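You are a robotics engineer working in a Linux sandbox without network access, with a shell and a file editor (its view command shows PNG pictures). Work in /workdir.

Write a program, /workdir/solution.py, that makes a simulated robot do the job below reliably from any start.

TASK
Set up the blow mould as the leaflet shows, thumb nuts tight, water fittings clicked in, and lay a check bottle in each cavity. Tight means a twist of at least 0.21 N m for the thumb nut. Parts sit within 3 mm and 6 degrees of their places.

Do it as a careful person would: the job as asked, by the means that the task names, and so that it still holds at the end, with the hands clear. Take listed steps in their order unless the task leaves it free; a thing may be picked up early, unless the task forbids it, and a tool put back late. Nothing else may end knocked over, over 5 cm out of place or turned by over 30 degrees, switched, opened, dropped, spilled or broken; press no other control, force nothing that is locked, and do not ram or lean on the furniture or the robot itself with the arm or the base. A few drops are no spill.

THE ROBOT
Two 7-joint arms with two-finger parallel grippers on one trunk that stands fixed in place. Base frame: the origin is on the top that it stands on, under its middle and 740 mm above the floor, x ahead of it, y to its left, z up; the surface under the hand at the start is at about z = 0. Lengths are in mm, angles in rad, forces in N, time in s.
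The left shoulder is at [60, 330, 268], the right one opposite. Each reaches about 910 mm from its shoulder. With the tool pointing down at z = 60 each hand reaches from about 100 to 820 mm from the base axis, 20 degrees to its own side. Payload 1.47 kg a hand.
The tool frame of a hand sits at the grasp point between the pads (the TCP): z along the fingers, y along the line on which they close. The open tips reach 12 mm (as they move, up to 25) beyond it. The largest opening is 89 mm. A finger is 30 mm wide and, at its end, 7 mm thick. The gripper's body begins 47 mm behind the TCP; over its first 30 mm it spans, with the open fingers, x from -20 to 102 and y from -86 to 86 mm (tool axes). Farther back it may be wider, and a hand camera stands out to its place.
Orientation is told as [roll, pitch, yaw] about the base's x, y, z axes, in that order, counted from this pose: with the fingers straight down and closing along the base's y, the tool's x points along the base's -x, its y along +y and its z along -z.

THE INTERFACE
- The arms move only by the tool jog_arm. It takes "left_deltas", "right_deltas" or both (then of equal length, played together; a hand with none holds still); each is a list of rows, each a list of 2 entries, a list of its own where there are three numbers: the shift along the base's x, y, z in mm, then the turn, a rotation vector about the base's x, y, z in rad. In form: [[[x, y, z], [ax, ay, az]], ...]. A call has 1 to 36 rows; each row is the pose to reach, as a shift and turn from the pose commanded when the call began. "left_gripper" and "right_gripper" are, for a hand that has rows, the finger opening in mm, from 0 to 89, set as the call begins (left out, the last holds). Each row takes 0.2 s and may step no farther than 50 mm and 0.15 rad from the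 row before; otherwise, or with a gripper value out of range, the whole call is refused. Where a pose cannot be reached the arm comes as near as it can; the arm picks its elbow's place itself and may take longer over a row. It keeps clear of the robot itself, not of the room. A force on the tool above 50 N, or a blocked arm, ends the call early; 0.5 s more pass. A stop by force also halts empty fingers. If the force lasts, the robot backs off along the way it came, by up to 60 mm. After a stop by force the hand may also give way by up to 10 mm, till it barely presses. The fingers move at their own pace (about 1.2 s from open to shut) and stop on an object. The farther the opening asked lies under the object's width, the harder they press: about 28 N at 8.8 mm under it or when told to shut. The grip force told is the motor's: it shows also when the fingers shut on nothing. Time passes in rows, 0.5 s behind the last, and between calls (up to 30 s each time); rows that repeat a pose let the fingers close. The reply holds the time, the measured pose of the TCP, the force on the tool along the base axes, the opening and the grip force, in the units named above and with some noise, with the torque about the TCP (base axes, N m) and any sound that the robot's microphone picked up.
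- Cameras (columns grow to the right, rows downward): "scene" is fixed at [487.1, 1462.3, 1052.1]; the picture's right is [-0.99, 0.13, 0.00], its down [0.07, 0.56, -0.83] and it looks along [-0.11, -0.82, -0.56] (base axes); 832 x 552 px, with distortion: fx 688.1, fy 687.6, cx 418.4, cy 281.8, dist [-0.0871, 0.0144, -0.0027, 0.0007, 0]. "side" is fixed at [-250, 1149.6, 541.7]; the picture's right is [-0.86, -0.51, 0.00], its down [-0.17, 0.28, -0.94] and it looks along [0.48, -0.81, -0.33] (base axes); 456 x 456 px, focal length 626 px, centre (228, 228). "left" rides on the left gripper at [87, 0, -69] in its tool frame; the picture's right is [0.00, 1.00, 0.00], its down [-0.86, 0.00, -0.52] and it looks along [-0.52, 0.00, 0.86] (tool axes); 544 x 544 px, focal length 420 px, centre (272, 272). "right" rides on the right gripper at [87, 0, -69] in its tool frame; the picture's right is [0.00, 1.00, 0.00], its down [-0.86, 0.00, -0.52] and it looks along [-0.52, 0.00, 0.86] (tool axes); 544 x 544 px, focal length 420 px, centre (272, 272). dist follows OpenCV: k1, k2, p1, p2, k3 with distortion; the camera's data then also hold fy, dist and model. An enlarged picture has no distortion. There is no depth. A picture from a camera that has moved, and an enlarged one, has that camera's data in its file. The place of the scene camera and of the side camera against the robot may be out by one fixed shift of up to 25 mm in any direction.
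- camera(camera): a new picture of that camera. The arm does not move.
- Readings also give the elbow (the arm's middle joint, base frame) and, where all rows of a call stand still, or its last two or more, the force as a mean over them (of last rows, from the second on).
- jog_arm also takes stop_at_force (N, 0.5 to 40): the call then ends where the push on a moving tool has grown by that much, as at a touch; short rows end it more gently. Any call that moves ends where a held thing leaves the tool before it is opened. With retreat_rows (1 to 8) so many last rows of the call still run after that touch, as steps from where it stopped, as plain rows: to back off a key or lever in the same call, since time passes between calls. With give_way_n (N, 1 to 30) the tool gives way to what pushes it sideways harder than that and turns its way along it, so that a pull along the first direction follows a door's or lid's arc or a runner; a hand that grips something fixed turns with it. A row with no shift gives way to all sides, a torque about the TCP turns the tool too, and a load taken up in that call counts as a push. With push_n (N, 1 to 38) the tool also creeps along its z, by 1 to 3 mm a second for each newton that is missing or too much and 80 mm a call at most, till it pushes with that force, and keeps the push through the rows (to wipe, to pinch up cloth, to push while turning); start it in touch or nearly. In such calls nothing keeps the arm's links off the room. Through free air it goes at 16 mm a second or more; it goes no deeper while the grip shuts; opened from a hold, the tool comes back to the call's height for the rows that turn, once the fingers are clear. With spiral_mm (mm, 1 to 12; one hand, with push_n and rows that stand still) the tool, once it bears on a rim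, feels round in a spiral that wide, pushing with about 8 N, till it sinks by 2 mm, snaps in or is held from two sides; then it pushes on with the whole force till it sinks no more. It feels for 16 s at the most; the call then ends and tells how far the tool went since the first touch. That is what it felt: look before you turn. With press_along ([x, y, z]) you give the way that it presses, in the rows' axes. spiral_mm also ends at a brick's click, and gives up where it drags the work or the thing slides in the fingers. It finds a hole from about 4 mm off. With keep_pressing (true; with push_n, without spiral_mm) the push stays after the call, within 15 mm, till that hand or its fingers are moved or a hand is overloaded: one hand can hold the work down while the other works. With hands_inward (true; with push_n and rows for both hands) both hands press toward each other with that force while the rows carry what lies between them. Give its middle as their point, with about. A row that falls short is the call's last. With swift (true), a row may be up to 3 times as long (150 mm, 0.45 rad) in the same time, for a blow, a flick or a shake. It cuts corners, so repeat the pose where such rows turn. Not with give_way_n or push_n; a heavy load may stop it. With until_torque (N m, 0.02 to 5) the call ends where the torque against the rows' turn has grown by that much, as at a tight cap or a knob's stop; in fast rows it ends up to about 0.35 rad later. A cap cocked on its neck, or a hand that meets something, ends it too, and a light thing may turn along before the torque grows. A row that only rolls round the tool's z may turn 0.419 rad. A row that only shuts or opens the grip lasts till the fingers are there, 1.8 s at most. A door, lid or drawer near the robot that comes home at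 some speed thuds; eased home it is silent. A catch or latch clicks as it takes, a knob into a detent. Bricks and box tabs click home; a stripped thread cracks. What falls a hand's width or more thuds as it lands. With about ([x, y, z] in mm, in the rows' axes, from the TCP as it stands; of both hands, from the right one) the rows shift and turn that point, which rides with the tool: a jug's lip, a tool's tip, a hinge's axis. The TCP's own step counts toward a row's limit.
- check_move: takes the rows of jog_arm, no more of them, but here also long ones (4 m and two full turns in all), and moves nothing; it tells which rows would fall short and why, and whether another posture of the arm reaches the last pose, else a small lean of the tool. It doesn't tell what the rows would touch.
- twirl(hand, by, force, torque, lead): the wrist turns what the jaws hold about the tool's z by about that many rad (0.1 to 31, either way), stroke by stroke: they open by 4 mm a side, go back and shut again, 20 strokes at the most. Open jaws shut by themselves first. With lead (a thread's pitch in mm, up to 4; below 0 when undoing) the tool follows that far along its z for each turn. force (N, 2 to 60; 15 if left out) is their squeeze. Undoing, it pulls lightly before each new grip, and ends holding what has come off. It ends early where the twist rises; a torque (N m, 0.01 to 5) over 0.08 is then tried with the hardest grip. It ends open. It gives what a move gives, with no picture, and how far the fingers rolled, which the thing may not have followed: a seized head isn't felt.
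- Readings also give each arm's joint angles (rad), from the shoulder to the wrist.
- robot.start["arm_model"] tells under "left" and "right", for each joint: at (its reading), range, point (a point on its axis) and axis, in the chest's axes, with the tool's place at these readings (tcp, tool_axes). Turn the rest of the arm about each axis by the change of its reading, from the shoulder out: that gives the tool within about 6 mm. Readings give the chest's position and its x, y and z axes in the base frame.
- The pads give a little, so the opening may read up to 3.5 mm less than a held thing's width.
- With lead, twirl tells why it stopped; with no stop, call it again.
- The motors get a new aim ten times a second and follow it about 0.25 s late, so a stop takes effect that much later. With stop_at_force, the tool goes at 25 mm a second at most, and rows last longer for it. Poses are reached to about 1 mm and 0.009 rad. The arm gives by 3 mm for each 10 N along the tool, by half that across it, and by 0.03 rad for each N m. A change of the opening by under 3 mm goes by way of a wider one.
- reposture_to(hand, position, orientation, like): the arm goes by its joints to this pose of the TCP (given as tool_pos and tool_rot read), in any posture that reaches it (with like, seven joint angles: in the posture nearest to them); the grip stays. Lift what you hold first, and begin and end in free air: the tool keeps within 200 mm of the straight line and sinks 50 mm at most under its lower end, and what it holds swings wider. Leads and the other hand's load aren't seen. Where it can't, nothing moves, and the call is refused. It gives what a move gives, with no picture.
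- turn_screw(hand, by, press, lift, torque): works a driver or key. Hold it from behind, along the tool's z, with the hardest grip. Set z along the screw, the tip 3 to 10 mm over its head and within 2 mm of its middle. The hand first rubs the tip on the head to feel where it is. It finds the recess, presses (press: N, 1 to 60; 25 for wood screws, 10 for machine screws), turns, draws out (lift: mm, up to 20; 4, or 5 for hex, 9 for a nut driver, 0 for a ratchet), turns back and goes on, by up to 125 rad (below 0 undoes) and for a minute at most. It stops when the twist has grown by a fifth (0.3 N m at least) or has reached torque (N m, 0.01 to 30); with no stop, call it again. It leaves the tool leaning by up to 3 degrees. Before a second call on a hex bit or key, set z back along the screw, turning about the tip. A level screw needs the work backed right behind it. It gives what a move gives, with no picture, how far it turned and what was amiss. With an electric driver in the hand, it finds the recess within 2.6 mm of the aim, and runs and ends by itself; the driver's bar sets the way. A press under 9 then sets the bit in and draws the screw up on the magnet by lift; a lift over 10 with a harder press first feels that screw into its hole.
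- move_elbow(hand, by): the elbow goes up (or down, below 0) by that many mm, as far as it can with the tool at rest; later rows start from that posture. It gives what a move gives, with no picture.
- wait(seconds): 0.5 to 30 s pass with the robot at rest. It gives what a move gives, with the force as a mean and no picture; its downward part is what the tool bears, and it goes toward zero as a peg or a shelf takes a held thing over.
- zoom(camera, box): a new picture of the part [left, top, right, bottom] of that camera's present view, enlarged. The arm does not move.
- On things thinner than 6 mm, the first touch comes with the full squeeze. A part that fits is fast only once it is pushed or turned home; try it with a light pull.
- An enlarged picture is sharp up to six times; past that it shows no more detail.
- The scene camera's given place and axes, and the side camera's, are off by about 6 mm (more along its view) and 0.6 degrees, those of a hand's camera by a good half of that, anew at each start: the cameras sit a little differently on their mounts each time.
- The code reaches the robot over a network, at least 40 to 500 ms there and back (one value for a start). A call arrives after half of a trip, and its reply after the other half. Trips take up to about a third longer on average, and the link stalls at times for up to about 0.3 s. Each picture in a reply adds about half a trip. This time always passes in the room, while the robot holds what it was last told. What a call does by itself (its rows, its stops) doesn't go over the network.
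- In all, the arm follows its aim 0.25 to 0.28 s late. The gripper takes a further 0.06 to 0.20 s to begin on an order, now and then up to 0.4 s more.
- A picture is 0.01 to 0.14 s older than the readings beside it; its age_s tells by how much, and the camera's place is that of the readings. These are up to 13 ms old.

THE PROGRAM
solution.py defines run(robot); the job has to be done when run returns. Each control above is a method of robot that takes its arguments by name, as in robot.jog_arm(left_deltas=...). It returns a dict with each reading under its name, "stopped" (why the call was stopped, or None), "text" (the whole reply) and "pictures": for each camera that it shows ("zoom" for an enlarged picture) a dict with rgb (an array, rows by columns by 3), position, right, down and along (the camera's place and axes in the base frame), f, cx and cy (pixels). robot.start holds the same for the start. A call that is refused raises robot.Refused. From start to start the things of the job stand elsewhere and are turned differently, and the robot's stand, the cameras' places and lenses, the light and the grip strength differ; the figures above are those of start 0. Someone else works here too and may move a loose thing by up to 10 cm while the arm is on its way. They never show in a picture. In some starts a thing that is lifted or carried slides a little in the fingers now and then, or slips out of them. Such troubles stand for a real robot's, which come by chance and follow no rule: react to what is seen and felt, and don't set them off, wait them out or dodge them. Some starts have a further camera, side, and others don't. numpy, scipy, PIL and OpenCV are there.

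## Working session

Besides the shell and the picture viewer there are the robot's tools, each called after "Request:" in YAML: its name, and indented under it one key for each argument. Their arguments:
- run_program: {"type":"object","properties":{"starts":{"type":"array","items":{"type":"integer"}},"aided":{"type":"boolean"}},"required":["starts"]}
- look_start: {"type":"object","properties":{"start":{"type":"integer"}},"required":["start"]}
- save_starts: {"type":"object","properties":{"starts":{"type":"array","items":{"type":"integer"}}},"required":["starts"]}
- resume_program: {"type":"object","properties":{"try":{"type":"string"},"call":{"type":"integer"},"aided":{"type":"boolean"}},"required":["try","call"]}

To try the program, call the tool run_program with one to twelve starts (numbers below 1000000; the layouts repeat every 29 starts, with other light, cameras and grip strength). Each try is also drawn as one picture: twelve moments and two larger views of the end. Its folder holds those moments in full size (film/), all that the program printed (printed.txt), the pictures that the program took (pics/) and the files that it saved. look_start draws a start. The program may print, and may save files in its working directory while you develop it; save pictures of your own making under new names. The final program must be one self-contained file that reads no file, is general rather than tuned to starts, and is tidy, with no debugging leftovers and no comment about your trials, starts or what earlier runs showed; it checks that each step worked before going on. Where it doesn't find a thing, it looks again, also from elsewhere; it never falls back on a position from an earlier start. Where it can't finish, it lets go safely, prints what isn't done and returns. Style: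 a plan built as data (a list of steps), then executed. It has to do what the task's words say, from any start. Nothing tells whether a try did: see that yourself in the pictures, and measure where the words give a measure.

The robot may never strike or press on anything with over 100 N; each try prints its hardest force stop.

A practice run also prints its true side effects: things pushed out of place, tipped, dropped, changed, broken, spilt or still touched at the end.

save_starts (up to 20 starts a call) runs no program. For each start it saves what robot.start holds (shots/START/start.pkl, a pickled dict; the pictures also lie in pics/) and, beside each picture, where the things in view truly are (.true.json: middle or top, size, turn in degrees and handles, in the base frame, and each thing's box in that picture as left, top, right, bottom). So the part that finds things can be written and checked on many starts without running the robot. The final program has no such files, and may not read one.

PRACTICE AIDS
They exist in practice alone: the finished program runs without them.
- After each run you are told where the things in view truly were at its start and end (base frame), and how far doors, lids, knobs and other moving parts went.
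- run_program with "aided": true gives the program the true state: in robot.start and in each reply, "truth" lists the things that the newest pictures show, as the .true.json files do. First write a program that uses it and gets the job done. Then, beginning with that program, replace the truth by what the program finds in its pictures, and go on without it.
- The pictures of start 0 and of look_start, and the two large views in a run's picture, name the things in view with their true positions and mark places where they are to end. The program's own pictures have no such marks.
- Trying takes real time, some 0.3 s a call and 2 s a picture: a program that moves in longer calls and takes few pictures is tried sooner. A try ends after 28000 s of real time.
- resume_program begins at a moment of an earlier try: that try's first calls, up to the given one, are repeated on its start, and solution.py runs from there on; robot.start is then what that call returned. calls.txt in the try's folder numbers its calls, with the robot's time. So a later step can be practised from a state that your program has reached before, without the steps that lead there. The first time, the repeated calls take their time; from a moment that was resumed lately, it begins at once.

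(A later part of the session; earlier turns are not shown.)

```bash
cd /workdir; wc -l dev/src/*.py; ls dev runs | head -120
```

```text
  243 dev/src/10_geometry.py
  131 dev/src/20_things.py
  216 dev/src/30_fit.py
  249 dev/src/35_search.py
  115 dev/src/40_arm.py
  227 dev/src/50_rig.py
  175 dev/src/60_look.py
  172 dev/src/70_grasp.py
   41 dev/src/90_plan.py
 1569 total
dev:
ba.py
base.py
build.py
gt.py
kin.py
lib.py
m1.py
m2.py
m3.py
m4.py
measure.py
mont.py
ortho.py
src
t_arm.py
t_col.py
t_id.py
t_plan.py
t_self.py
t_unex.py
truth.py
x_log.py
x_self.py
x_survey.py

runs:
003_start3
004_start0
005_start0
006_start0
007_start3
007_start4
008_start29
008_start30
008_start31
008_start32
008_start33
008_start34
008_start35
008_start36
008_start37
008_start38
008_start39
008_start40
009_start41
009_start42
009_start43
009_start44
009_start45
009_start46
009_start47
009_start48
009_start49
010_start50
010_start51
010_start52
010_start53
010_start54
010_start55
010_start56
010_start57
011_start0
012_start0
013_start0
014_start0
015_start0
016_start0
017_start0
017_start2
018_start0
019_start0
020_start14
020_start19
020_start3
020_start4
020_start5
020_start7
021_start18
021_start4
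022_start11
022_start14
022_start18
022_start25
022_start26
022_start27
022_start4
022_start5
```

```bash
cd /workdir; cat dev/src/0*.py dev/src/10_geometry.py dev/src/20_things.py
```

```text
"""Set up the blow mould as its leaflet shows. Lengths in mm, angles in rad, forces in N.

The hand cameras are calibrated on the mould. Every thing is then found by fitting the edges of
its model to pictures, and the same models keep the hands clear of the room. PLAN, at the end,
lists the steps.
"""
import contextlib
import functools
import itertools
from collections import namedtuple
from dataclasses import dataclass

import cv2
import numpy as np
from numpy.lib.stride_tricks import sliding_window_view
from numpy.linalg import inv, norm
from scipy.optimize import least_squares
from scipy.spatial.transform import Rotation

X, Y, Z = np.eye(3)
HANDS = ("left", "right")


class Trouble(Exception):
    """Something did not go as it should."""


class Lost(Trouble):
    """A thing is no longer where it was taken to be."""

    def __init__(self, thing, how):
        super().__init__(f"the {thing.kind.name} {how}")
        self.thing = thing


# ---------------------------------------------------------------- poses

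def turn(rotvec):
    return Rotation.from_rotvec(rotvec).as_matrix()


def rotvec(matrix):
    return Rotation.from_matrix(matrix).as_rotvec()


def frame(origin=(0, 0, 0), axes=np.eye(3)):
    pose = np.eye(4)
    pose[:3, :3], pose[:3, 3] = axes, origin
    return pose


def apply(pose, points):
    """Points moved by a pose, or by each of a stack of poses."""
    moved = np.asarray(points, float) @ np.swapaxes(pose[..., :3, :3], -1, -2)
    return moved + (pose[:3, 3] if pose.ndim == 2 else pose[..., None, :3, 3])


def shifted(pose, by):
    pose = pose.copy()
    pose[..., :3, 3] += by
    return pose


def turned(pose, by, about):
    spin = turn(by)
    return frame(about + spin @ (pose[:3, 3] - about), spin @ pose[:3, :3])


def between(a, b, share=0.5):
    spin = rotvec(b[:3, :3] @ a[:3, :3].T)
    return shifted(turned(a, share * spin, a[:3, 3]), share * (b - a)[:3, 3])


def unit(v):
    v = np.asarray(v, float)
    return v / np.maximum(norm(v, axis=-1, keepdims=True), 1e-9)


def angle(a, b):
    return float(np.arccos(np.clip(unit(a) @ unit(b), -1, 1)))


def swing(a, b):
    """The shortest rotation vector that takes direction a to direction b."""
    axis = np.cross(a, b)
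    if norm(axis) < 1e-9:
        axis = np.cross(a, X if abs(a[0]) < 0.9 else Y)
    return unit(axis) * angle(a, b)


def yaw_of(pose):
    return float(np.arctan2(pose[1, 0], pose[0, 0]))


def grid(xs, ys, zs):
    return np.stack(np.meshgrid(xs, ys, zs, indexing="ij"), -1).reshape(-1, 3).astype(float)


def steps(low, high, pitch):
    return np.linspace(low, high, int(np.ceil((high - low) / pitch)) + 1)


def sphere(count):
    """Evenly spread directions."""
    k = np.arange(count)
    z, t = 1 - (2 * k + 1) / count, k * np.pi * (3 - np.sqrt(5))
    return np.column_stack([np.sqrt(1 - z ** 2) * np.cos(t), np.sqrt(1 - z ** 2) * np.sin(t), z])


def circle(count):
    return (np.arange(count) + 0.5) * 2 * np.pi / count


# ---------------------------------------------------------------- shapes

def line(a, b, pitch):
    """Points along a straight edge, each followed by its direction."""
    a, b = np.asarray(a, float), np.asarray(b, float)
    count = max(1, round(norm(b - a) / pitch))
    points = a + np.outer((np.arange(count) + 0.5) / count, b - a)
    return np.hstack([points, np.tile(unit(b - a), (count, 1))])


def ring(centre, radius, pitch, u=X, v=Y):
    t = circle(max(12, round(2 * np.pi * radius / pitch)))[:, None]
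    return np.hstack([centre + radius * (np.cos(t) * u + np.sin(t) * v), np.cos(t) * v - np.sin(t) * u])


class Box:
    def __init__(self, xs, ys, zs):
        self.low, self.high = np.sort([xs, ys, zs]).T.astype(float)
        self.corners = grid(xs, ys, zs)

    def distance(self, points):
        over = np.maximum(self.low - points, points - self.high)
        a, b, c = over[..., 0], over[..., 1], over[..., 2]
        outside = np.sqrt(np.maximum(a, 0) ** 2 + np.maximum(b, 0) ** 2 + np.maximum(c, 0) ** 2)
        return outside + np.minimum(np.maximum(np.maximum(a, b), c), 0)

    def edges(self, pitch):
        return [line(a, b, pitch) for a, b in itertools.combinations(self.corners, 2) if (a != b).sum() == 1]

    def limbs(self, eye, pitch):
        return []

    def skin(self, pitch):
        points = grid(*(steps(a, b, pitch) for a, b in zip(self.low, self.high)))
        return points[self.distance(points) > -1e-6]


class Cone:
    """A cylinder or truncated cone from height h0 (radius r0) to h1 (radius r1) along an axis."""

    def __init__(self, h0, h1, r0, r1=None, at=(0, 0, 0), axis=Z):
        self.h0, self.h1, self.r0, self.r1 = h0, h1, r0, r0 if r1 is None else r1
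        self.at, self.axis, self.u, self.v = np.asarray(at, float), axis, np.roll(axis, 1), np.roll(axis, 2)
        self.ends = [(self.at + self.h0 * axis, self.r0), (self.at + self.h1 * axis, self.r1)]
        self.corners = np.vstack(self.edges(2.5))[:, :3]

    def distance(self, points):
        d = points - self.at
        h = d @ self.axis
        radial = np.hypot(d @ self.u, d @ self.v) - np.interp(h, (self.h0, self.h1), (self.r0, self.r1))
        axial = np.maximum(self.h0 - h, h - self.h1)
        return np.hypot(np.maximum(radial, 0), np.maximum(axial, 0)) + np.minimum(np.maximum(radial, axial), 0)

    def edges(self, pitch):
        return [ring(centre, radius, pitch, self.u, self.v) for centre, radius in self.ends]

    def limbs(self, eye, pitch):
        """The two lines along which the mantle turns away from the eye."""
        d = eye - self.at
        radius = self.r0 + (self.r1 - self.r0) * (d @ self.axis - self.h0) / (self.h1 - self.h0)
        off_axis = np.hypot(d @ self.u, d @ self.v)
        if abs(radius) >= off_axis:
            return []
        middle, half = np.arctan2(d @ self.v, d @ self.u), np.arccos(radius / off_axis)
        ways = [np.cos(t) * self.u + np.sin(t) * self.v for t in (middle - half, middle + half)]
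        return [line(*(centre + r * way for centre, r in self.ends), pitch) for way in ways]

    def skin(self, pitch):
        heights = steps(self.h0, self.h1, pitch)
        radii = np.interp(heights, (self.h0, self.h1), (self.r0, self.r1))
        return np.vstack([ring(self.at + h * self.axis, r, pitch, self.u, self.v)[:, :3]
                          for h, r in zip(heights, radii)])


def lathe(profile, **where):
    """Cones through the (height, radius) points of a profile."""
    return [Cone(h0, h1, r0, r1, **where) for (h0, r0), (h1, r1) in zip(profile, profile[1:]) if h1 > h0]


class Shape:
    """Solids less hollows, with the edges that a camera can see of them."""

    def __init__(self, solids, hollows=(), marks=(), pitch=2.0, clear=False):
        self.solids, self.hollows, self.pitch, self.clear = solids, hollows, pitch, clear
        self.corners = np.vstack([s.corners for s in solids])
        self.low, self.high = self.corners.min(0), self.corners.max(0)
        self.middle = (self.low + self.high) / 2
        self.radius = norm(self.corners - self.middle, axis=1).max()
        edges = np.vstack([e for piece in (*solids, *hollows) for e in piece.edges(pitch)])
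        edges = edges[np.unique(edges[:, :3].round(2), axis=0, return_index=True)[1]]
        self.creases = np.vstack([edges[self.is_crease(edges)], *marks])
        self.skin = np.vstack([s.skin(max(3.0, 1.5 * pitch)) for s in solids])
        self.skin = self.skin[self.distance(self.skin) < 0.05]

    def bulk_distance(self, points):
        return np.minimum.reduce([s.distance(points) for s in self.solids])

    def distance(self, points):
        d = self.bulk_distance(points)
        for hollow in self.hollows:
            d = np.maximum(d, -hollow.distance(points))
        return d

    def is_crease(self, edges):
        u = unit(np.cross(edges[:, 3:], (0.31, 0.53, 0.79)))[:, None]
        v, t = np.cross(edges[:, None, 3:], u), circle(48)[:, None]
        filled = (self.distance(edges[:, None, :3] + 0.15 * (np.cos(t) * u + np.sin(t) * v)) < 0).mean(1)
        return (abs(filled - 0.5) > 0.08) & (abs(filled - 0.5) < 0.45)

    def hides(self, points, eye):
        """Which points the shape hides from the eye, all in its own frame."""
        ways = unit(eye - points)
        nearest = ((self.middle - points) * ways).sum(1)
        near = norm(points + nearest[:, None] * ways - self.middle, axis=1) < self.radius + 0.1
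        hidden = np.zeros(len(points), bool)
        active = np.flatnonzero(near)
        along = np.maximum(0.4, nearest - self.radius)
        while len(active):
            d = self.distance(points[active] + along[active, None] * ways[active])
            hidden[active] = d < -0.02
            along[active] += np.maximum(d, np.minimum(0.6 * along[active], 2.5))
            active = active[~hidden[active] & (along[active] < nearest[active] + self.radius)]
        return hidden

    def outline(self, eye):
        """The edge points, with their directions, that an eye in the shape's frame sees."""
        edges = np.vstack([self.creases, *(e for s in self.solids for e in s.limbs(eye, self.pitch))])
        if self.clear:
            edges = edges[~self.hides(edges[:, :3], 2 * edges[:, :3] - eye)]
        return edges[~self.hides(edges[:, :3], eye)]
# ---------------------------------------------------------------- the things of the job

SIDES = (1, -1)
MOULD_TOP, POCKET_FLOOR, POCKET_END, POCKET_Y = 40.0, 24.6, 68.1, 67.9
STUD_X, STUD_TOP, PORT_X, GUIDE_X, HOLE_Y = 68.1, 58.2, -80.0, 28.0, 128.0
INSERT_HEIGHT, INSERT_WIDTH, STEP_HEIGHT = 38.0, 55.9, 15.5

# A way to take hold: the jaws' closing axis, the width, and points that lie midway between the faces.
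Hold = namedtuple("Hold", "axis width patch")


@dataclass(eq=False)
class Kind:
    name: str
    shape: Shape
    colour: str = "grey"
    count: int = 1
    holds: tuple = ()
    likes: tuple = (np.eye(4),)     # the turns that leave it looking the same
    rests: tuple = ()               # its directions that point up where it lies stably, the usual one first
    is_round: bool = False
    berth: float = 0.0              # the room to leave around it


@dataclass(eq=False)
class Thing:
    kind: Kind
    pose: np.ndarray
    views: tuple = ()
    merit: float = 0.0
    placed: bool = False
    rechecked: bool = False     # it was doubted once, and then found in the same place

    @property
    def shape(self):
        return self.kind.shape

    @property
    def middle(self):
        return apply(self.pose, self.shape.middle)

    @property
    def is_level(self):
        """Whether it rests in its usual way."""
        return abs((self.pose[:3, :3] @ self.kind.rests[0])[2] - 1) < 0.003


def bore(low, high, radius, **where):
    """A hole with a rim at each end."""
    return [Cone(low, high, radius, **where), Cone(low - 0.3, high + 0.3, radius, **where)]


def insert_kind(name, colour, block, step, cavity, flat_ends):
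    sides, length = (-INSERT_WIDTH / 2, INSERT_WIDTH / 2), 2 * max(map(abs, block))
    solids = [Box(xs, sides, (0, height)) for xs, height in ((block, INSERT_HEIGHT), (step, STEP_HEIGHT)) if xs]
    where = dict(at=Z * INSERT_HEIGHT, axis=X)
    mouths = [Cone(x - 0.3, x + 0.3, r, **where) for x, r in cavity if x in block]
    lips = [line((a, s * r, INSERT_HEIGHT), (b, s * q, INSERT_HEIGHT), 2)
            for (a, r), (b, q) in zip(cavity, cavity[1:]) for s in SIDES]
    across = grid(steps(*block, 2), [0], steps(0, INSERT_HEIGHT, 2))
    along = grid([0], steps(*sides, 2), steps(0, STEP_HEIGHT - 1, 2))
    holds = tuple(hold for s in SIDES for hold in (Hold(s * Y, INSERT_WIDTH, across), Hold(s * X, length, along)))
    likes = (np.eye(4),) if step else (np.eye(4), frame(axes=turn(Z * np.pi)))
    return Kind(name, Shape(solids, lathe(cavity, **where) + mouths, lips), colour, 2, holds, likes,
                (Z, *(-end for end in flat_ends)))


def round_kind(name, colour, count, profile, hollows, gripped, width, rests, **looks):
    holds = (Hold(Y, width, grid([0], [0], steps(*gripped, 1))),)
    likes = tuple(frame(axes=turn(Z * t)) for t in np.arange(24) * np.pi / 12)
    return Kind(name, Shape(lathe(profile), hollows, **{"pitch": 1.0, **looks}), colour, count, holds, likes,
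                rests, True)


def fitting_kind(colour):
    profile = [(0, 3.8), (0.9, 4.7), (11, 4.7), (11, 8.87), (16, 8.87), (16, 8.45), (35.9, 8.45)]
    return round_kind(f"{colour} water fitting", colour, 1, profile, bore(20, 35.9, 2.9), (17, 35), 17.0, (Z, X))


def mould_shape():
    solids = [Box((-100, 100), (-150, 150), (0, MOULD_TOP)), Box((-70, 70), (-170, 170), (0, 8))]
    hollows, marks = [], []
    for s in SIDES:
        solids += lathe([(MOULD_TOP, 3.8), (STUD_TOP - 1.7, 3.8), (STUD_TOP, 2.9)], at=(s * STUD_X, 0, 0))
        solids += [Cone(8, 12.5, 7.3, at=(x, s * 161, 0)) for x in (-50, 50)]
        across = (s * POCKET_Y - 28.5, s * POCKET_Y + 28.5)
        hollows += [Box((-POCKET_END, POCKET_END), across, (POCKET_FLOOR, z)) for z in (MOULD_TOP, MOULD_TOP + 1)]
        for x, radius in ((GUIDE_X, 6.1), (-GUIDE_X, 6.1), (PORT_X, 5.1)):
            hollows += bore(25, MOULD_TOP, radius, at=(x, s * HOLE_Y, 0))
        marks += [ring(np.array([PORT_X, s * HOLE_Y, MOULD_TOP]), radius, 2) for radius in (9.5, 13.8)]
    return Shape(solids, hollows, marks, pitch=3.0)


def tray_shape():
    solids = [Box((-120, 120), (-105, 105), (0, 18))]
    solids += [Box((40, 84), (y - 2.6, y + 2.6), (18, 24.5)) for y in (-59, -21, 21, 59)]
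    solids += [Cone(18, 26, 2.7, at=(-80, y, 0)) for y in (26, 78)]
    holes = [(-24.5, y, 6.2) for y in (-78, -26, 26, 78)] + [(-80, y, 5.2) for y in (-78, -26)]
    return Shape(solids, [c for x, y, r in holes for c in bore(6, 18, r, at=(x, y, 0))], pitch=3.0)


BASE = insert_kind("base insert", "orange", (-2.86, 18.85), (-18.85, -2.86),
                   [(10.7, 0), (10.7, 19.5), (15.3, 24), (18.85, 24)], [X])
NECK = insert_kind("neck insert", "grey", (-23.35, 7.4), (7.4, 23.35),
                   [(-23.35, 24.3), (-14.9, 17), (4.25, 17), (4.25, 10.9), (7.4, 10.9)], [-X])
BODY = insert_kind("body insert", "grey", (-24.9, 24.9), None, [(-24.9, 23.9), (24.9, 23.9)], [X, -X])
BAR = Kind("clamp bar", Shape([Box((-15, 15), (-105, 105), (-4, 4))], bore(-4, 4, 4.9), pitch=3.0), "grey", 2,
           (Hold(X, 30.0, grid([0], steps(-16, 16, 2), steps(-4, 4, 1))),),
           tuple(frame(axes=turn(axis * np.pi)) for axis in (0 * Z, X, Y, Z)), (Z, -Z))
NUT = round_kind("thumb nut", "brass", 2, [(0, 8), (4, 8), (4, 13.7), (14, 13.7)], bore(0, 14, 4.4),
                 (4, 14), 27.4, (Z, X))
PIN = round_kind("guide pin", "grey", 2, [(0, 4.8), (1, 5.8), (12.8, 5.8), (12.8, 9.9), (16.8, 9.9), (16.8, 6.95),
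                                          (51.5, 6.95), (55.2, 4.7)], [], (18, 51), 14.0, (Z, X))
BUSH = round_kind("guide bush", "brass", 2, [(0, 4.8), (1.1, 5.85), (12.9, 5.85), (12.9, 9.9), (34.9, 9.9)],
                  bore(15, 34.9, 7.25), (13, 35), 20.0, (Z, X))
BLUE, RED = fitting_kind("blue"), fitting_kind("red")
BOTTLE = round_kind("check bottle", "clear", 2, [(0, 19), (4.6, 23.2), (58.9, 23.2), (65.5, 16.6), (84.5, 16.6)], [],
                    (15, 55), 46.7, (X,), pitch=2.0, clear=True)
SMALL_KINDS = (BASE, NECK, BODY, NUT, PIN, BUSH, BLUE, RED, BOTTLE)

MOULD = Kind("mould", mould_shape())
TRAY = Kind("tray", tray_shape())
BAR_REST = Kind("bar rest", Shape([Box((-55, 55), (s * 65, s * 75), (0, 12)) for s in SIDES]
                                  + [Box((-5.5, 5.5), (-65, 65), (0, 5))], pitch=3.0))
LEAFLET = Kind("leaflet", Shape([Box((0, 3), (-210, 210), (0, 300))], pitch=8.0), berth=4)
LEAFLET_LEAN = turn(Y * np.radians(30))
ARM_COLUMN = Kind("arm column", Shape([Cone(0, 9, 63), Cone(9, 268, 46), Box((-112, -40), (-26, 26), (12, 56))],
                                      pitch=8.0), berth=14)
POLE = Kind("camera pole", Shape([Cone(0, 55, 49), Cone(55, 90, 36), Box((-130, 66), (-32, 32), (85, 110)),
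                                  Box((-75, 20), (-20, 20), (110, 350)), Box((-170, -25), (-20, 20), (350, 900))],
                                 pitch=8.0), berth=4)cat: 'dev/src/0*.py': No such file or directory
```

```bash
cd /workdir; cat dev/src/30_fit.py dev/src/35_search.py
```

```text
# ---------------------------------------------------------------- pictures and edge fitting

def in_sight(points, eyes, things):
    """Which points none of the things hides from the eye, or from each point's own eye."""
    seen = np.ones(len(points), bool)
    for thing in things:
        back = inv(thing.pose)
        seen &= ~thing.shape.hides(apply(back, points), apply(back, eyes))
    return seen


def sample(image, pixels):
    return cv2.remap(image, pixels.astype(np.float32), None, cv2.INTER_CUBIC, borderMode=cv2.BORDER_REPLICATE)


@dataclass(eq=False)
class Camera:
    """What is learnt of a hand camera: how it sits on its mount, and the bench's tint in its pictures."""
    correction: np.ndarray
    tint: np.ndarray = None


class View:
    """A picture with the pose of its camera (axes: right, down, along) and what of the robot screens it."""

    def __init__(self, picture, camera, screens=(), balls=()):
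        axes = np.column_stack([picture["right"], picture["down"], picture["along"]])
        self.given, self.camera = frame(picture["position"], turn(rotvec(axes))), camera
        self.f, self.centre = picture["f"], np.array([picture["cx"], picture["cy"]]) - 0.5
        self.rgb, self.screens, self.balls = picture["rgb"], screens, balls

    @property
    def pose(self):
        return self.given @ self.camera.correction

    @property
    def eye(self):
        return self.pose[:3, 3]

    def local(self, points):
        return (points - self.eye) @ self.pose[:3, :3]

    def project(self, points):
        p = self.local(points)
        return self.centre + self.f * p[..., :2] / np.maximum(p[..., 2:], 1.0)

    def scale(self, point):
        """Pixels to a mm at that point."""
        return self.f / max(self.local(point)[2], 1.0)

    def ray(self, pixel):
        xy = (np.asarray(pixel, float) - self.centre) / self.f
        return unit(np.concatenate([xy, np.ones_like(xy[..., :1])], -1) @ self.pose[:3, :3].T)

    def on_level(self, pixel, height):
        ray = self.ray(pixel)
        return self.eye + ray * (height - self.eye[2]) / np.minimum(ray[..., 2:], -1e-3)

    def holds(self, pixels, border=3):
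        return ((pixels > border) & (pixels < np.array(self.rgb.shape[1::-1]) - 1 - border)).all(-1)

    def sees(self, points, others=()):
        return self.holds(self.project(points)) & in_sight(points, self.eye, (*self.screens, *others))

    def silhouette(self, things, margin=0.0):
        """The pixels that the things cover, grown by a margin in mm."""
        mask = np.zeros(self.rgb.shape[:2], np.uint8)
        for thing in things:
            for solid in thing.shape.solids:
                corners = apply(thing.pose, solid.corners)
                if self.local(corners)[:, 2].max() > 1:
                    hull = cv2.convexHull(self.project(corners).clip(-9000, 9000).round().astype(np.int32))
                    cv2.fillConvexPoly(mask, hull, 1)
                    cv2.polylines(mask, [hull], True, 1, int(min(1 + 2 * margin * self.scale(corners.mean(0)), 60)))
        return mask > 0

    @property
    def chroma(self):
        logs = np.log(cv2.GaussianBlur(self.rgb.astype(np.float32), (0, 0), 0.8) + 6)
        return logs[..., [0, 2]] - logs[..., 1:2]

    @property
    @functools.lru_cache(12)
    def colours(self):
        """A mask for each colour, judged against the bench."""
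        redder, bluer = np.moveaxis(self.chroma - self.camera.tint, -1, 0)
        cooler = 0.85 * bluer - 0.53 * redder
        red = (redder > 0.3) & (redder > -1.9 * bluer)
        orange = (cooler < -0.27) & (redder > -0.45 * bluer) & ~red
        masks = dict(red=red, orange=orange, brass=(bluer < -0.22) & (redder < -0.45 * bluer),
                     blue=(cooler > 0.55) & (redder < -0.3), grey=(cooler > 0.09) & (cooler < 0.55) & ~red)
        masks["bench"] = np.hypot(redder, bluer) < 0.09
        masks["clear"] = masks["grey"] | masks["bench"]
        return masks

    @functools.lru_cache(10)
    def blurred(self, sigma):
        return cv2.GaussianBlur(np.sqrt(self.rgb.astype(np.float32) + 8) * 20, (0, 0), sigma)

    def tones(self, sigma):
        """The picture smoothed by about sigma, on a scale that lifts the contrast of dark faces, and that sigma."""
        sigma = 0.8 * 1.5 ** round(np.log(max(sigma, 0.8) / 0.8) / np.log(1.5))
        return self.blurred(sigma), sigma

    def visible_edges(self, shape, pose, others=()):
        edges = shape.outline(apply(inv(pose), self.eye))
        return edges[self.sees(apply(pose, edges[:, :3]), others)]

    def normals(self, edges, pose):
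        points = apply(pose, edges[:, :3])
        pixels = self.project(points)
        way = unit(self.project(points + 0.1 * edges[:, 3:] @ pose[:3, :3].T) - pixels)
        return points, pixels, way[:, ::-1] * (1, -1)

    def find_edges(self, pixels, normals, reach):
        """Offset (pixels) and strength (0 to 1) of the likeliest edge across each model point."""
        image, sigma = self.tones(reach / 7)
        offsets = np.linspace(-reach, reach, 29)
        spots = pixels[:, None] + offsets[:, None] * normals[:, None]
        sideways = (normals[:, ::-1] * (1, -1))[:, None] * 1.5 * sigma
        profile = sum(sample(image, spots + k * sideways) for k in (-1, 0, 1)) / 3
        pitch = offsets[1] - offsets[0]
        slope = norm(profile[:, 2:] - profile[:, :-2], axis=2) / (2 * pitch) * np.hypot(sigma, 1)
        before, here, after = slope[:, :-2], slope[:, 1:-1], slope[:, 2:]
        peaks = (here > before) & (here >= after)
        merit = peaks * here / (here + 8) * np.exp(-(offsets[2:-2] / reach) ** 2 * 1.5)
        best = np.arange(len(pixels)), merit.argmax(1)
        a, b, c = before[best], here[best], after[best]
        offset = offsets[2:-2][best[1]] + pitch * np.clip(0.5 * (a - c) / (a - 2 * b + c - 1e-6), -1, 1)
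        return offset, peaks[best] * b ** 2 / (b ** 2 + 9)

    def pulls(self, edges, pose, reach):
        """Each edge point, its gradient (mm across the edge for each mm of shift), its miss and weight."""
        points, pixels, normals = self.normals(edges, pose)
        p = self.local(points)
        scale = self.f / np.median(p[:, 2])
        reach_px = max(reach * scale, 3.0)
        offset, strength = self.find_edges(pixels, normals, reach_px)
        gradient = np.column_stack([normals, -(normals * p[:, :2]).sum(1) / p[:, 2]]) * self.f / p[:, 2:] / scale
        weight = strength / (1 + (offset / (0.25 * reach_px)) ** 2)
        return points, gradient @ self.pose[:3, :3].T, offset / scale, weight


ON_LEVEL = np.diag([9, 9, 0, 0, 0, 0.2])
ANYHOW = np.diag([9, 9, 9, 0.4, 0.4, 0.4])


def scan(shape, pose, candidates, views, slack, others=()):
    """That one of a stack of candidates near a pose whose edges the views show best, to within slack mm."""
    scores = np.zeros(len(candidates))
    for view in views:
        edges = view.visible_edges(shape, pose, others)
        edges = edges[::1 + len(edges) // 400]
        if len(edges):
            image, sigma = view.tones(slack * view.scale(apply(pose, shape.middle)))
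            pixels, across = view.project(apply(candidates, edges[:, :3])), sigma * view.normals(edges, pose)[2]
            step = norm(sample(image, pixels + across) - sample(image, pixels - across), axis=-1)
            scores += (step / (step + 8)).sum(1)
    return candidates[scores.argmax()]


def refine(shape, pose, views, freedom, others=(), reaches=(2.5, 1.6, 1.0, 0.6, 0.4)):
    """Pull a pose onto the pictures' edges. The columns of freedom are its likely shifts and turns."""
    moved = np.zeros(6)
    for reach in reaches:
        seen = [(view, view.visible_edges(shape, pose, others)) for view in views]
        for _ in range(3):
            about = apply(pose, shape.middle)
            lhs, rhs = np.eye(6), -moved
            for view, edges in seen:
                if len(edges) > 5:
                    points, gradient, miss, weight = view.pulls(edges, pose, reach)
                    rows = np.hstack([gradient, np.cross(points - about, gradient)]) @ freedom
                    weight = weight / max(reach, 0.6) ** 2
                    lhs, rhs = lhs + rows.T @ (rows * weight[:, None]), rhs + rows.T @ (miss * weight)
            step = np.linalg.solve(lhs, rhs)
            moved += step
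            step = freedom @ step
            pose = shifted(turned(pose, step[3:], about), step[:3])
    return pose


def agreement(shape, pose, views, others=(), within=0.35):
    """The share of the model's visible edges that the pictures show."""
    votes = [np.zeros(8)]
    for view in views:
        edges = view.visible_edges(shape, pose, others)
        if len(edges):
            _, pixels, normals = view.normals(edges, pose)
            slack = max(within * view.scale(apply(pose, shape.middle)), 0.9)
            offset, strength = view.find_edges(pixels, normals, 3.5 * slack)
            votes.append(strength * np.exp(-0.5 * (offset / slack) ** 2))
    return float(np.concatenate(votes).mean())


def adjust_camera(shape, pose, views):
    """Fit a camera's mount to its pictures of a level shape. Gives the shape's pose, if enough of them agree."""
    camera, sightings = views[0].camera, []
    for view in views:
        shifts = grid(*[steps(-16, 16, 2)] * 2, [0]) @ view.pose[:3, :3].T
        own = scan(shape, pose, shifted(np.tile(pose, (len(shifts), 1, 1)), shifts), [view], 2)
        own = refine(shape, own, [view], ANYHOW, (), (5, 5, 3, 3, 2, 1.2, 0.8, 0.8))
        marks = view.visible_edges(shape, own)[::10, :3]
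        if len(marks) > 15 and agreement(shape, own, [view]) > 0.65:
            sightings.append((view, marks, view.project(apply(own, marks))))

    def misses(p):
        camera.correction = frame(p[:3], turn(p[3:6] / 300))
        trial = pose @ frame((p[6], p[7], 0), turn(Z * p[8] / 300))
        return np.concatenate([0.05 * p] + [(view.project(apply(trial, marks)) - pixels).ravel()
                                            for view, marks, pixels in sightings])

    best = least_squares(misses, np.zeros(9), loss="soft_l1", f_scale=0.4).x
    if len(sightings) < 3 or np.median(abs(misses(best))) > 0.6:
        return None
    return pose @ frame((best[6], best[7], 0), turn(Z * best[8] / 300))
# ---------------------------------------------------------------- searching pictures

SIGHTS = sphere(200)
BEARINGS = 8
DOUBTFUL, LIKELY, CERTAIN = 0.42, 0.56, 0.68     # merits of a fit


def bench_tint(views):
    """The chroma of the bench, which is the warmest of the large surfaces."""
    chroma = np.vstack([view.chroma[::4, ::4].reshape(-1, 2) for view in views])
    warmth = chroma[:, 0] - chroma[:, 1]
    low, high = np.percentile(warmth, (80, 93))
    guess = np.median(chroma[(warmth >= low) & (warmth <= high)], axis=0)
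    return np.median(chroma[norm(chroma - guess, axis=1) < 0.07], axis=0)


def robot_mask(view):
    """The pixels that show the robot's arms and fingers."""
    mask = view.silhouette(view.screens, 3).astype(np.uint8)
    for centre, radius in view.balls:
        rim = centre + (radius + 18) * SIGHTS
        rim = rim[view.local(rim)[:, 2] > 20]
        if len(rim):
            cv2.fillConvexPoly(mask, cv2.convexHull(view.project(rim).round().astype(np.int32)), 1)
    return mask > 0


class Overview:
    """Several pictures of the bench, read as maps."""
    PITCH = 3.0

    def __init__(self, views):
        self.views = views
        self.xs, self.ys = np.arange(-150, 850, self.PITCH), np.arange(-1050, 1050, self.PITCH)
        self.clear = [~robot_mask(view) for view in views]

    def share(self, colour, height):
        """How much each spot at that height looks of that colour, from -1 to 1; 0 where it is not seen."""
        spots = grid(self.xs, self.ys, [height]).reshape(len(self.xs), -1, 3)
        votes, seen = 0, 0
        for view, clear in zip(self.views, self.clear):
            layers = np.dstack([clear * (2.0 * view.colours[colour] - 1), clear]).astype(np.float32)
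            layers = cv2.remap(layers, view.project(spots).astype(np.float32), None, cv2.INTER_LINEAR)
            votes, seen = votes + layers[..., 0], seen + layers[..., 1]
        return votes / np.maximum(seen, 1)

    def bench(self):
        """The lowest and the highest x and y at which the bench is seen."""
        mask = cv2.morphologyEx((self.share("bench", 0) > 0.3).astype(np.uint8), cv2.MORPH_OPEN, np.ones((5, 5)))
        return np.percentile(np.column_stack([self.xs[rows], self.ys[columns]]), (0.05, 99.95), axis=0)

    def oblongs(self, length, width, height, taken=()):
        """The level poses, best first, at which a grey oblong lies apart from the things already taken."""
        grey = self.share("grey", height)
        spots = grid(self.xs, self.ys, [0]).reshape(*grey.shape, 3)
        for thing in taken:
            local = apply(inv(thing.pose), spots)[..., :2]
            grey[((local > thing.shape.low[:2] - 5) & (local < thing.shape.high[:2] + 5)).all(-1)] = -0.5
        half = int(np.hypot(length, width) / 2 / self.PITCH) + 5
        offsets = grid(*[np.arange(-half, half + 1) * self.PITCH] * 2, [0]).reshape(2 * half + 1, -1, 3)
        scores, yaws = [], steps(-0.2, 0.2, 0.04)
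        for yaw in yaws:
            outside = (abs(offsets @ turn(Z * yaw))[..., :2] - (length / 2, width / 2)).max(-1)
            inner, rim = outside < 0, (outside > 0) & (outside < 10)
            scores.append(cv2.filter2D(grey, -1, inner / inner.sum() - rim / rim.sum(), borderType=cv2.BORDER_CONSTANT))
        best, best_yaw = np.max(scores, 0), np.argmax(scores, 0)
        for _ in range(5):
            peak = np.unravel_index(best.argmax(), best.shape)
            yield frame(spots[peak], turn(Z * yaws[best_yaw[peak]]))
            best[norm(spots - spots[peak], axis=-1) < min(length, width)] = -2


def unexplained(view, room, bench):
    """For each colour, and for sharp edges, the pixels on the bench that the known things do not account for."""
    plain = room.all_of(MOULD, TRAY, BAR, BAR_REST)
    known_edges, scale = np.zeros(view.rgb.shape[:2], np.uint8), view.scale(view.eye * (1, 1, 0))
    for thing in plain:
        for pixel in view.project(apply(thing.pose, view.visible_edges(thing.shape, thing.pose)[:, :3])):
            cv2.circle(known_edges, pixel.round().astype(int).tolist(), 1, 1, -1)
    to_edge = cv2.distanceTransform(1 - known_edges, cv2.DIST_L2, 3) / scale
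    ground = view.on_level(np.indices(known_edges.shape)[::-1].transpose(1, 2, 0), 0)[..., :2]
    free = ((ground > bench[0] + 6) & (ground < bench[1] - 6)).all(-1) & ~robot_mask(view)
    free &= ~view.silhouette(room.besides(*plain), 4)
    tones = view.tones(1)[0]
    slope = np.hypot(*(norm(cv2.Sobel(tones, -1, *way), axis=-1) for way in ((1, 0), (0, 1)))) / 8
    masks = {colour: view.colours[colour] & (to_edge > 2) for colour in ("blue", "red", "orange", "brass")}
    masks["grey"] = view.colours["grey"] & ~view.silhouette(plain, 3)
    masks["sharp"] = (slope > 20) & (to_edge > 3)
    return {cue: mask & free for cue, mask in masks.items()}


def blobs(view, mask):
    """The area in square mm and the middle pixel of each patch of a mask."""
    scale = view.scale(view.eye * (1, 1, 0))
    joined = cv2.morphologyEx(mask.astype(np.uint8), cv2.MORPH_CLOSE, np.ones((1 + 2 * round(2 * scale),) * 2))
    joined = cv2.morphologyEx(joined, cv2.MORPH_OPEN, np.ones((3, 3)))
    _, _, stats, middles = cv2.connectedComponentsWithStats(joined)
    return [(area / scale ** 2, middle) for area, middle in zip(stats[1:, cv2.CC_STAT_AREA], middles[1:])]


@functools.cache
def template(shape, sight):
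    """Some of the edge points, about the shape's middle, that are seen from one direction."""
    edges = shape.outline(shape.middle + 330 * SIGHTS[sight])
    return edges[np.linspace(0, len(edges) - 1, 130).astype(int)] - (*shape.middle, 0, 0, 0)


def clues(view, colour, centre, pitch, half):
    """Maps around a point, pitch mm to a pixel: edges for each bearing, then the colour."""
    step = view.scale(centre) * pitch
    warp = np.column_stack([np.eye(2) * step, view.project(centre) - half * step])

    def patch(image):
        return cv2.warpAffine(image, warp, (2 * half + 1,) * 2, flags=cv2.INTER_LINEAR | cv2.WARP_INVERSE_MAP,
                              borderMode=cv2.BORDER_REPLICATE)

    tones = patch(view.tones(0.4 * step)[0])
    across, down = cv2.Sobel(tones, -1, 1, 0, ksize=1), cv2.Sobel(tones, -1, 0, 1, ksize=1)
    energy = (across ** 2 + down ** 2).sum(-1)
    maps = []
    for t in np.arange(BEARINGS) * np.pi / BEARINGS:
        along = ((np.cos(t) * across + np.sin(t) * down) ** 2).sum(-1)
        response = (along / (energy + 1)) ** 4 * energy / (energy + 14 ** 2)
        maps.append(0.5 * response + 0.5 * cv2.dilate(response, np.ones((3, 3))))
    maps.append(patch(cv2.blur(view.colours[colour].astype(np.float32), (1 + int(step),) * 2)))
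    return np.array(maps, np.float32)


def guesses(kind, turns, spots, views, count):
    """The poses, with the kind's middle at one of the spots, whose edges and colour suit the views best."""
    shape, centre = kind.shape, spots.mean(0)
    pitch = match_pitch(shape)
    totals = []
    for view in views:
        step = view.scale(centre) * pitch
        offsets = np.round((view.project(spots) - view.project(centre)) / step).astype(int)
        span, rim = abs(offsets).max(), int(1.3 * shape.radius / pitch) + 1
        windows = sliding_window_view(clues(view, kind.colour, centre, pitch, span + rim), (2 * span + 1,) * 2, (1, 2))
        flatten = (view.project(centre + np.eye(3)) - view.project(centre)) / step
        sights = (turns.transpose(0, 2, 1) @ unit(view.eye - centre) @ SIGHTS.T).argmax(1)
        totals.append((windows, (offsets[:, 1] + span) * (2 * span + 1) + offsets[:, 0] + span, flatten, sights, rim))
    found = []
    for i, spin in enumerate(turns):
        score = 0
        for windows, where, flatten, sights, rim in totals:
            edges, to_map = template(shape, sights[i]), spin.T @ flatten
            pixels, ways = edges[:, :3] @ to_map, edges[:, 3:] @ to_map
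            bearing = np.round(np.arctan2(ways[:, 0], -ways[:, 1]) * BEARINGS / np.pi).astype(int) % BEARINGS
            pixels = np.round(np.vstack([pixels, 0.75 * pixels[::4]])).astype(int).clip(-rim, rim) + rim
            layer = np.append(bearing, np.full(len(pixels) - len(bearing), BEARINGS))
            score = score + windows[layer, pixels[:, 1], pixels[:, 0]].mean(0).ravel()[where]
        found.append((score.max(), frame(spots[score.argmax()] - spin @ shape.middle, spin)))
    poses = []
    for _, pose in sorted(found, key=lambda item: -item[0]):
        if all(np.greater(mismatch(kind, pose, other), (4 * pitch, 0.4)).any() for other in poses):
            poses.append(pose)
        if len(poses) == count:
            break
    return poses


def match_pitch(shape):
    return max(1.0, shape.radius / 18)


def mismatch(kind, a, b):
    """The distance and the angle between two poses of a kind, leaving out turns that do not show."""
    distance = norm(apply(a, kind.shape.middle) - apply(b, kind.shape.middle))
    if kind.is_round:
        return distance, angle(a[:3, 2], b[:3, 2])
    return distance, min(norm(rotvec((inv(a) @ b @ like)[:3, :3])) for like in kind.likes)


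def attitudes(kind, usual):
    """Turns in which a kind may lie: as it usually rests, or any."""
    if usual:
        ups, yaws = kind.rests[:1], circle(1 if kind.is_round and kind.rests[0] @ Z else 36)
    elif kind.is_round:
        return turn([swing(Z, axis) for axis in sphere(400)])
    else:
        ups, yaws = [*np.eye(3), *-np.eye(3), *sphere(140)], circle(30)
    return np.array([turn(Z * yaw) @ turn(swing(up, Z)) for up in ups for yaw in yaws])


def merit(thing, views, room):
    """How well a thing explains the views, from about 0 to 1."""
    others = room.besides(thing)
    if any(other.kind is thing.kind and norm(other.middle - thing.middle) < 9 for other in others):
        return 0.0
    edges = agreement(thing.shape, thing.pose, views, others)
    inside, spill = [], []
    for view in views:
        colour, body = view.colours[thing.kind.colour], view.silhouette([thing])
        free = ~view.silhouette([*others, *view.screens], 1)
        rim = view.silhouette([thing], 6) & ~view.silhouette([thing], 2) & free
        inside.append(colour[body].sum() / (body.sum() + 1))
        spill.append((view.colours["grey"] if thing.kind is BOTTLE else colour)[rim].sum() / (rim.sum() + 500))
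    return edges - max(0, 0.35 - np.mean(inside)) - 0.5 * np.mean(spill) - 0.04 * max(0, abs(room.touch(thing)) - 1.5)


def settle(thing, views, room):
    """Set a thing that is nearly level exactly so, on what it rests on."""
    up = thing.pose[:3, :3] @ thing.kind.rests[0]
    if angle(up, Z) < 0.07:
        level = Thing(thing.kind, turned(thing.pose, swing(up, Z), thing.middle))
        lowest = apply(level.pose, level.shape.skin)[:, 2].min()
        if abs(lowest) < 1.5:
            level.pose = shifted(level.pose, -Z * lowest)
        others = room.besides(thing)
        level.pose = refine(level.shape, level.pose, views, ON_LEVEL, others, (0.8, 0.5, 0.4))
        if agreement(level.shape, level.pose, views, others) > agreement(thing.shape, thing.pose, views, others) - 0.03:
            thing.pose = level.pose


def polish(thing, views, room):
    """Refit a thing from nearby poses, as its fit may have caught on a highlight or a shadow."""
    for jolt in np.random.default_rng(0).normal(size=(16, 6)) * np.repeat((2.2, 0.08), 3):
        pose = shifted(turned(thing.pose, jolt[3:], thing.middle), jolt[:3])
        rival = Thing(thing.kind, refine(thing.shape, pose, views, ANYHOW, room.things, (2.2, 1.3, 0.7, 0.4)))
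        rival.merit = merit(rival, views, room)
        if rival.merit > thing.merit:
            thing.pose, thing.merit = rival.pose, rival.merit


def identify(kinds, point, views, room):
    """The thing of one of the kinds that best explains the views near a point, if any does at all."""
    found = []
    for usual in (True, False):
        for kind in kinds:
            pitch, reach = match_pitch(kind.shape), 14 + 0.5 * kind.shape.radius
            spots = point + grid(*[np.arange(-reach, reach, 1.3 * pitch)] * 3)
            spots = spots[(spots[:, 2] > 3) & (room.distance(spots, reach=99) < kind.shape.radius + 2)]
            for pose in guesses(kind, attitudes(kind, usual), spots, views, 2 if usual else 6) if len(spots) else ():
                reaches = np.geomspace(2 * pitch, 0.5, 5)
                found.append(Thing(kind, refine(kind.shape, pose, views, ANYHOW, room.things, reaches), tuple(views)))
                found[-1].merit = merit(found[-1], views, room)
        found = sorted(found, key=lambda thing: -thing.merit)[:3]
        if found and found[0].merit > CERTAIN:
            break
    else:
        for thing in found:
            if thing.merit > DOUBTFUL - 0.08:
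                polish(thing, views, room)
    best = max(found, key=lambda thing: thing.merit, default=None)
    if best is None or best.merit < DOUBTFUL:
        return None
    settle(best, views, room)
    return best
```

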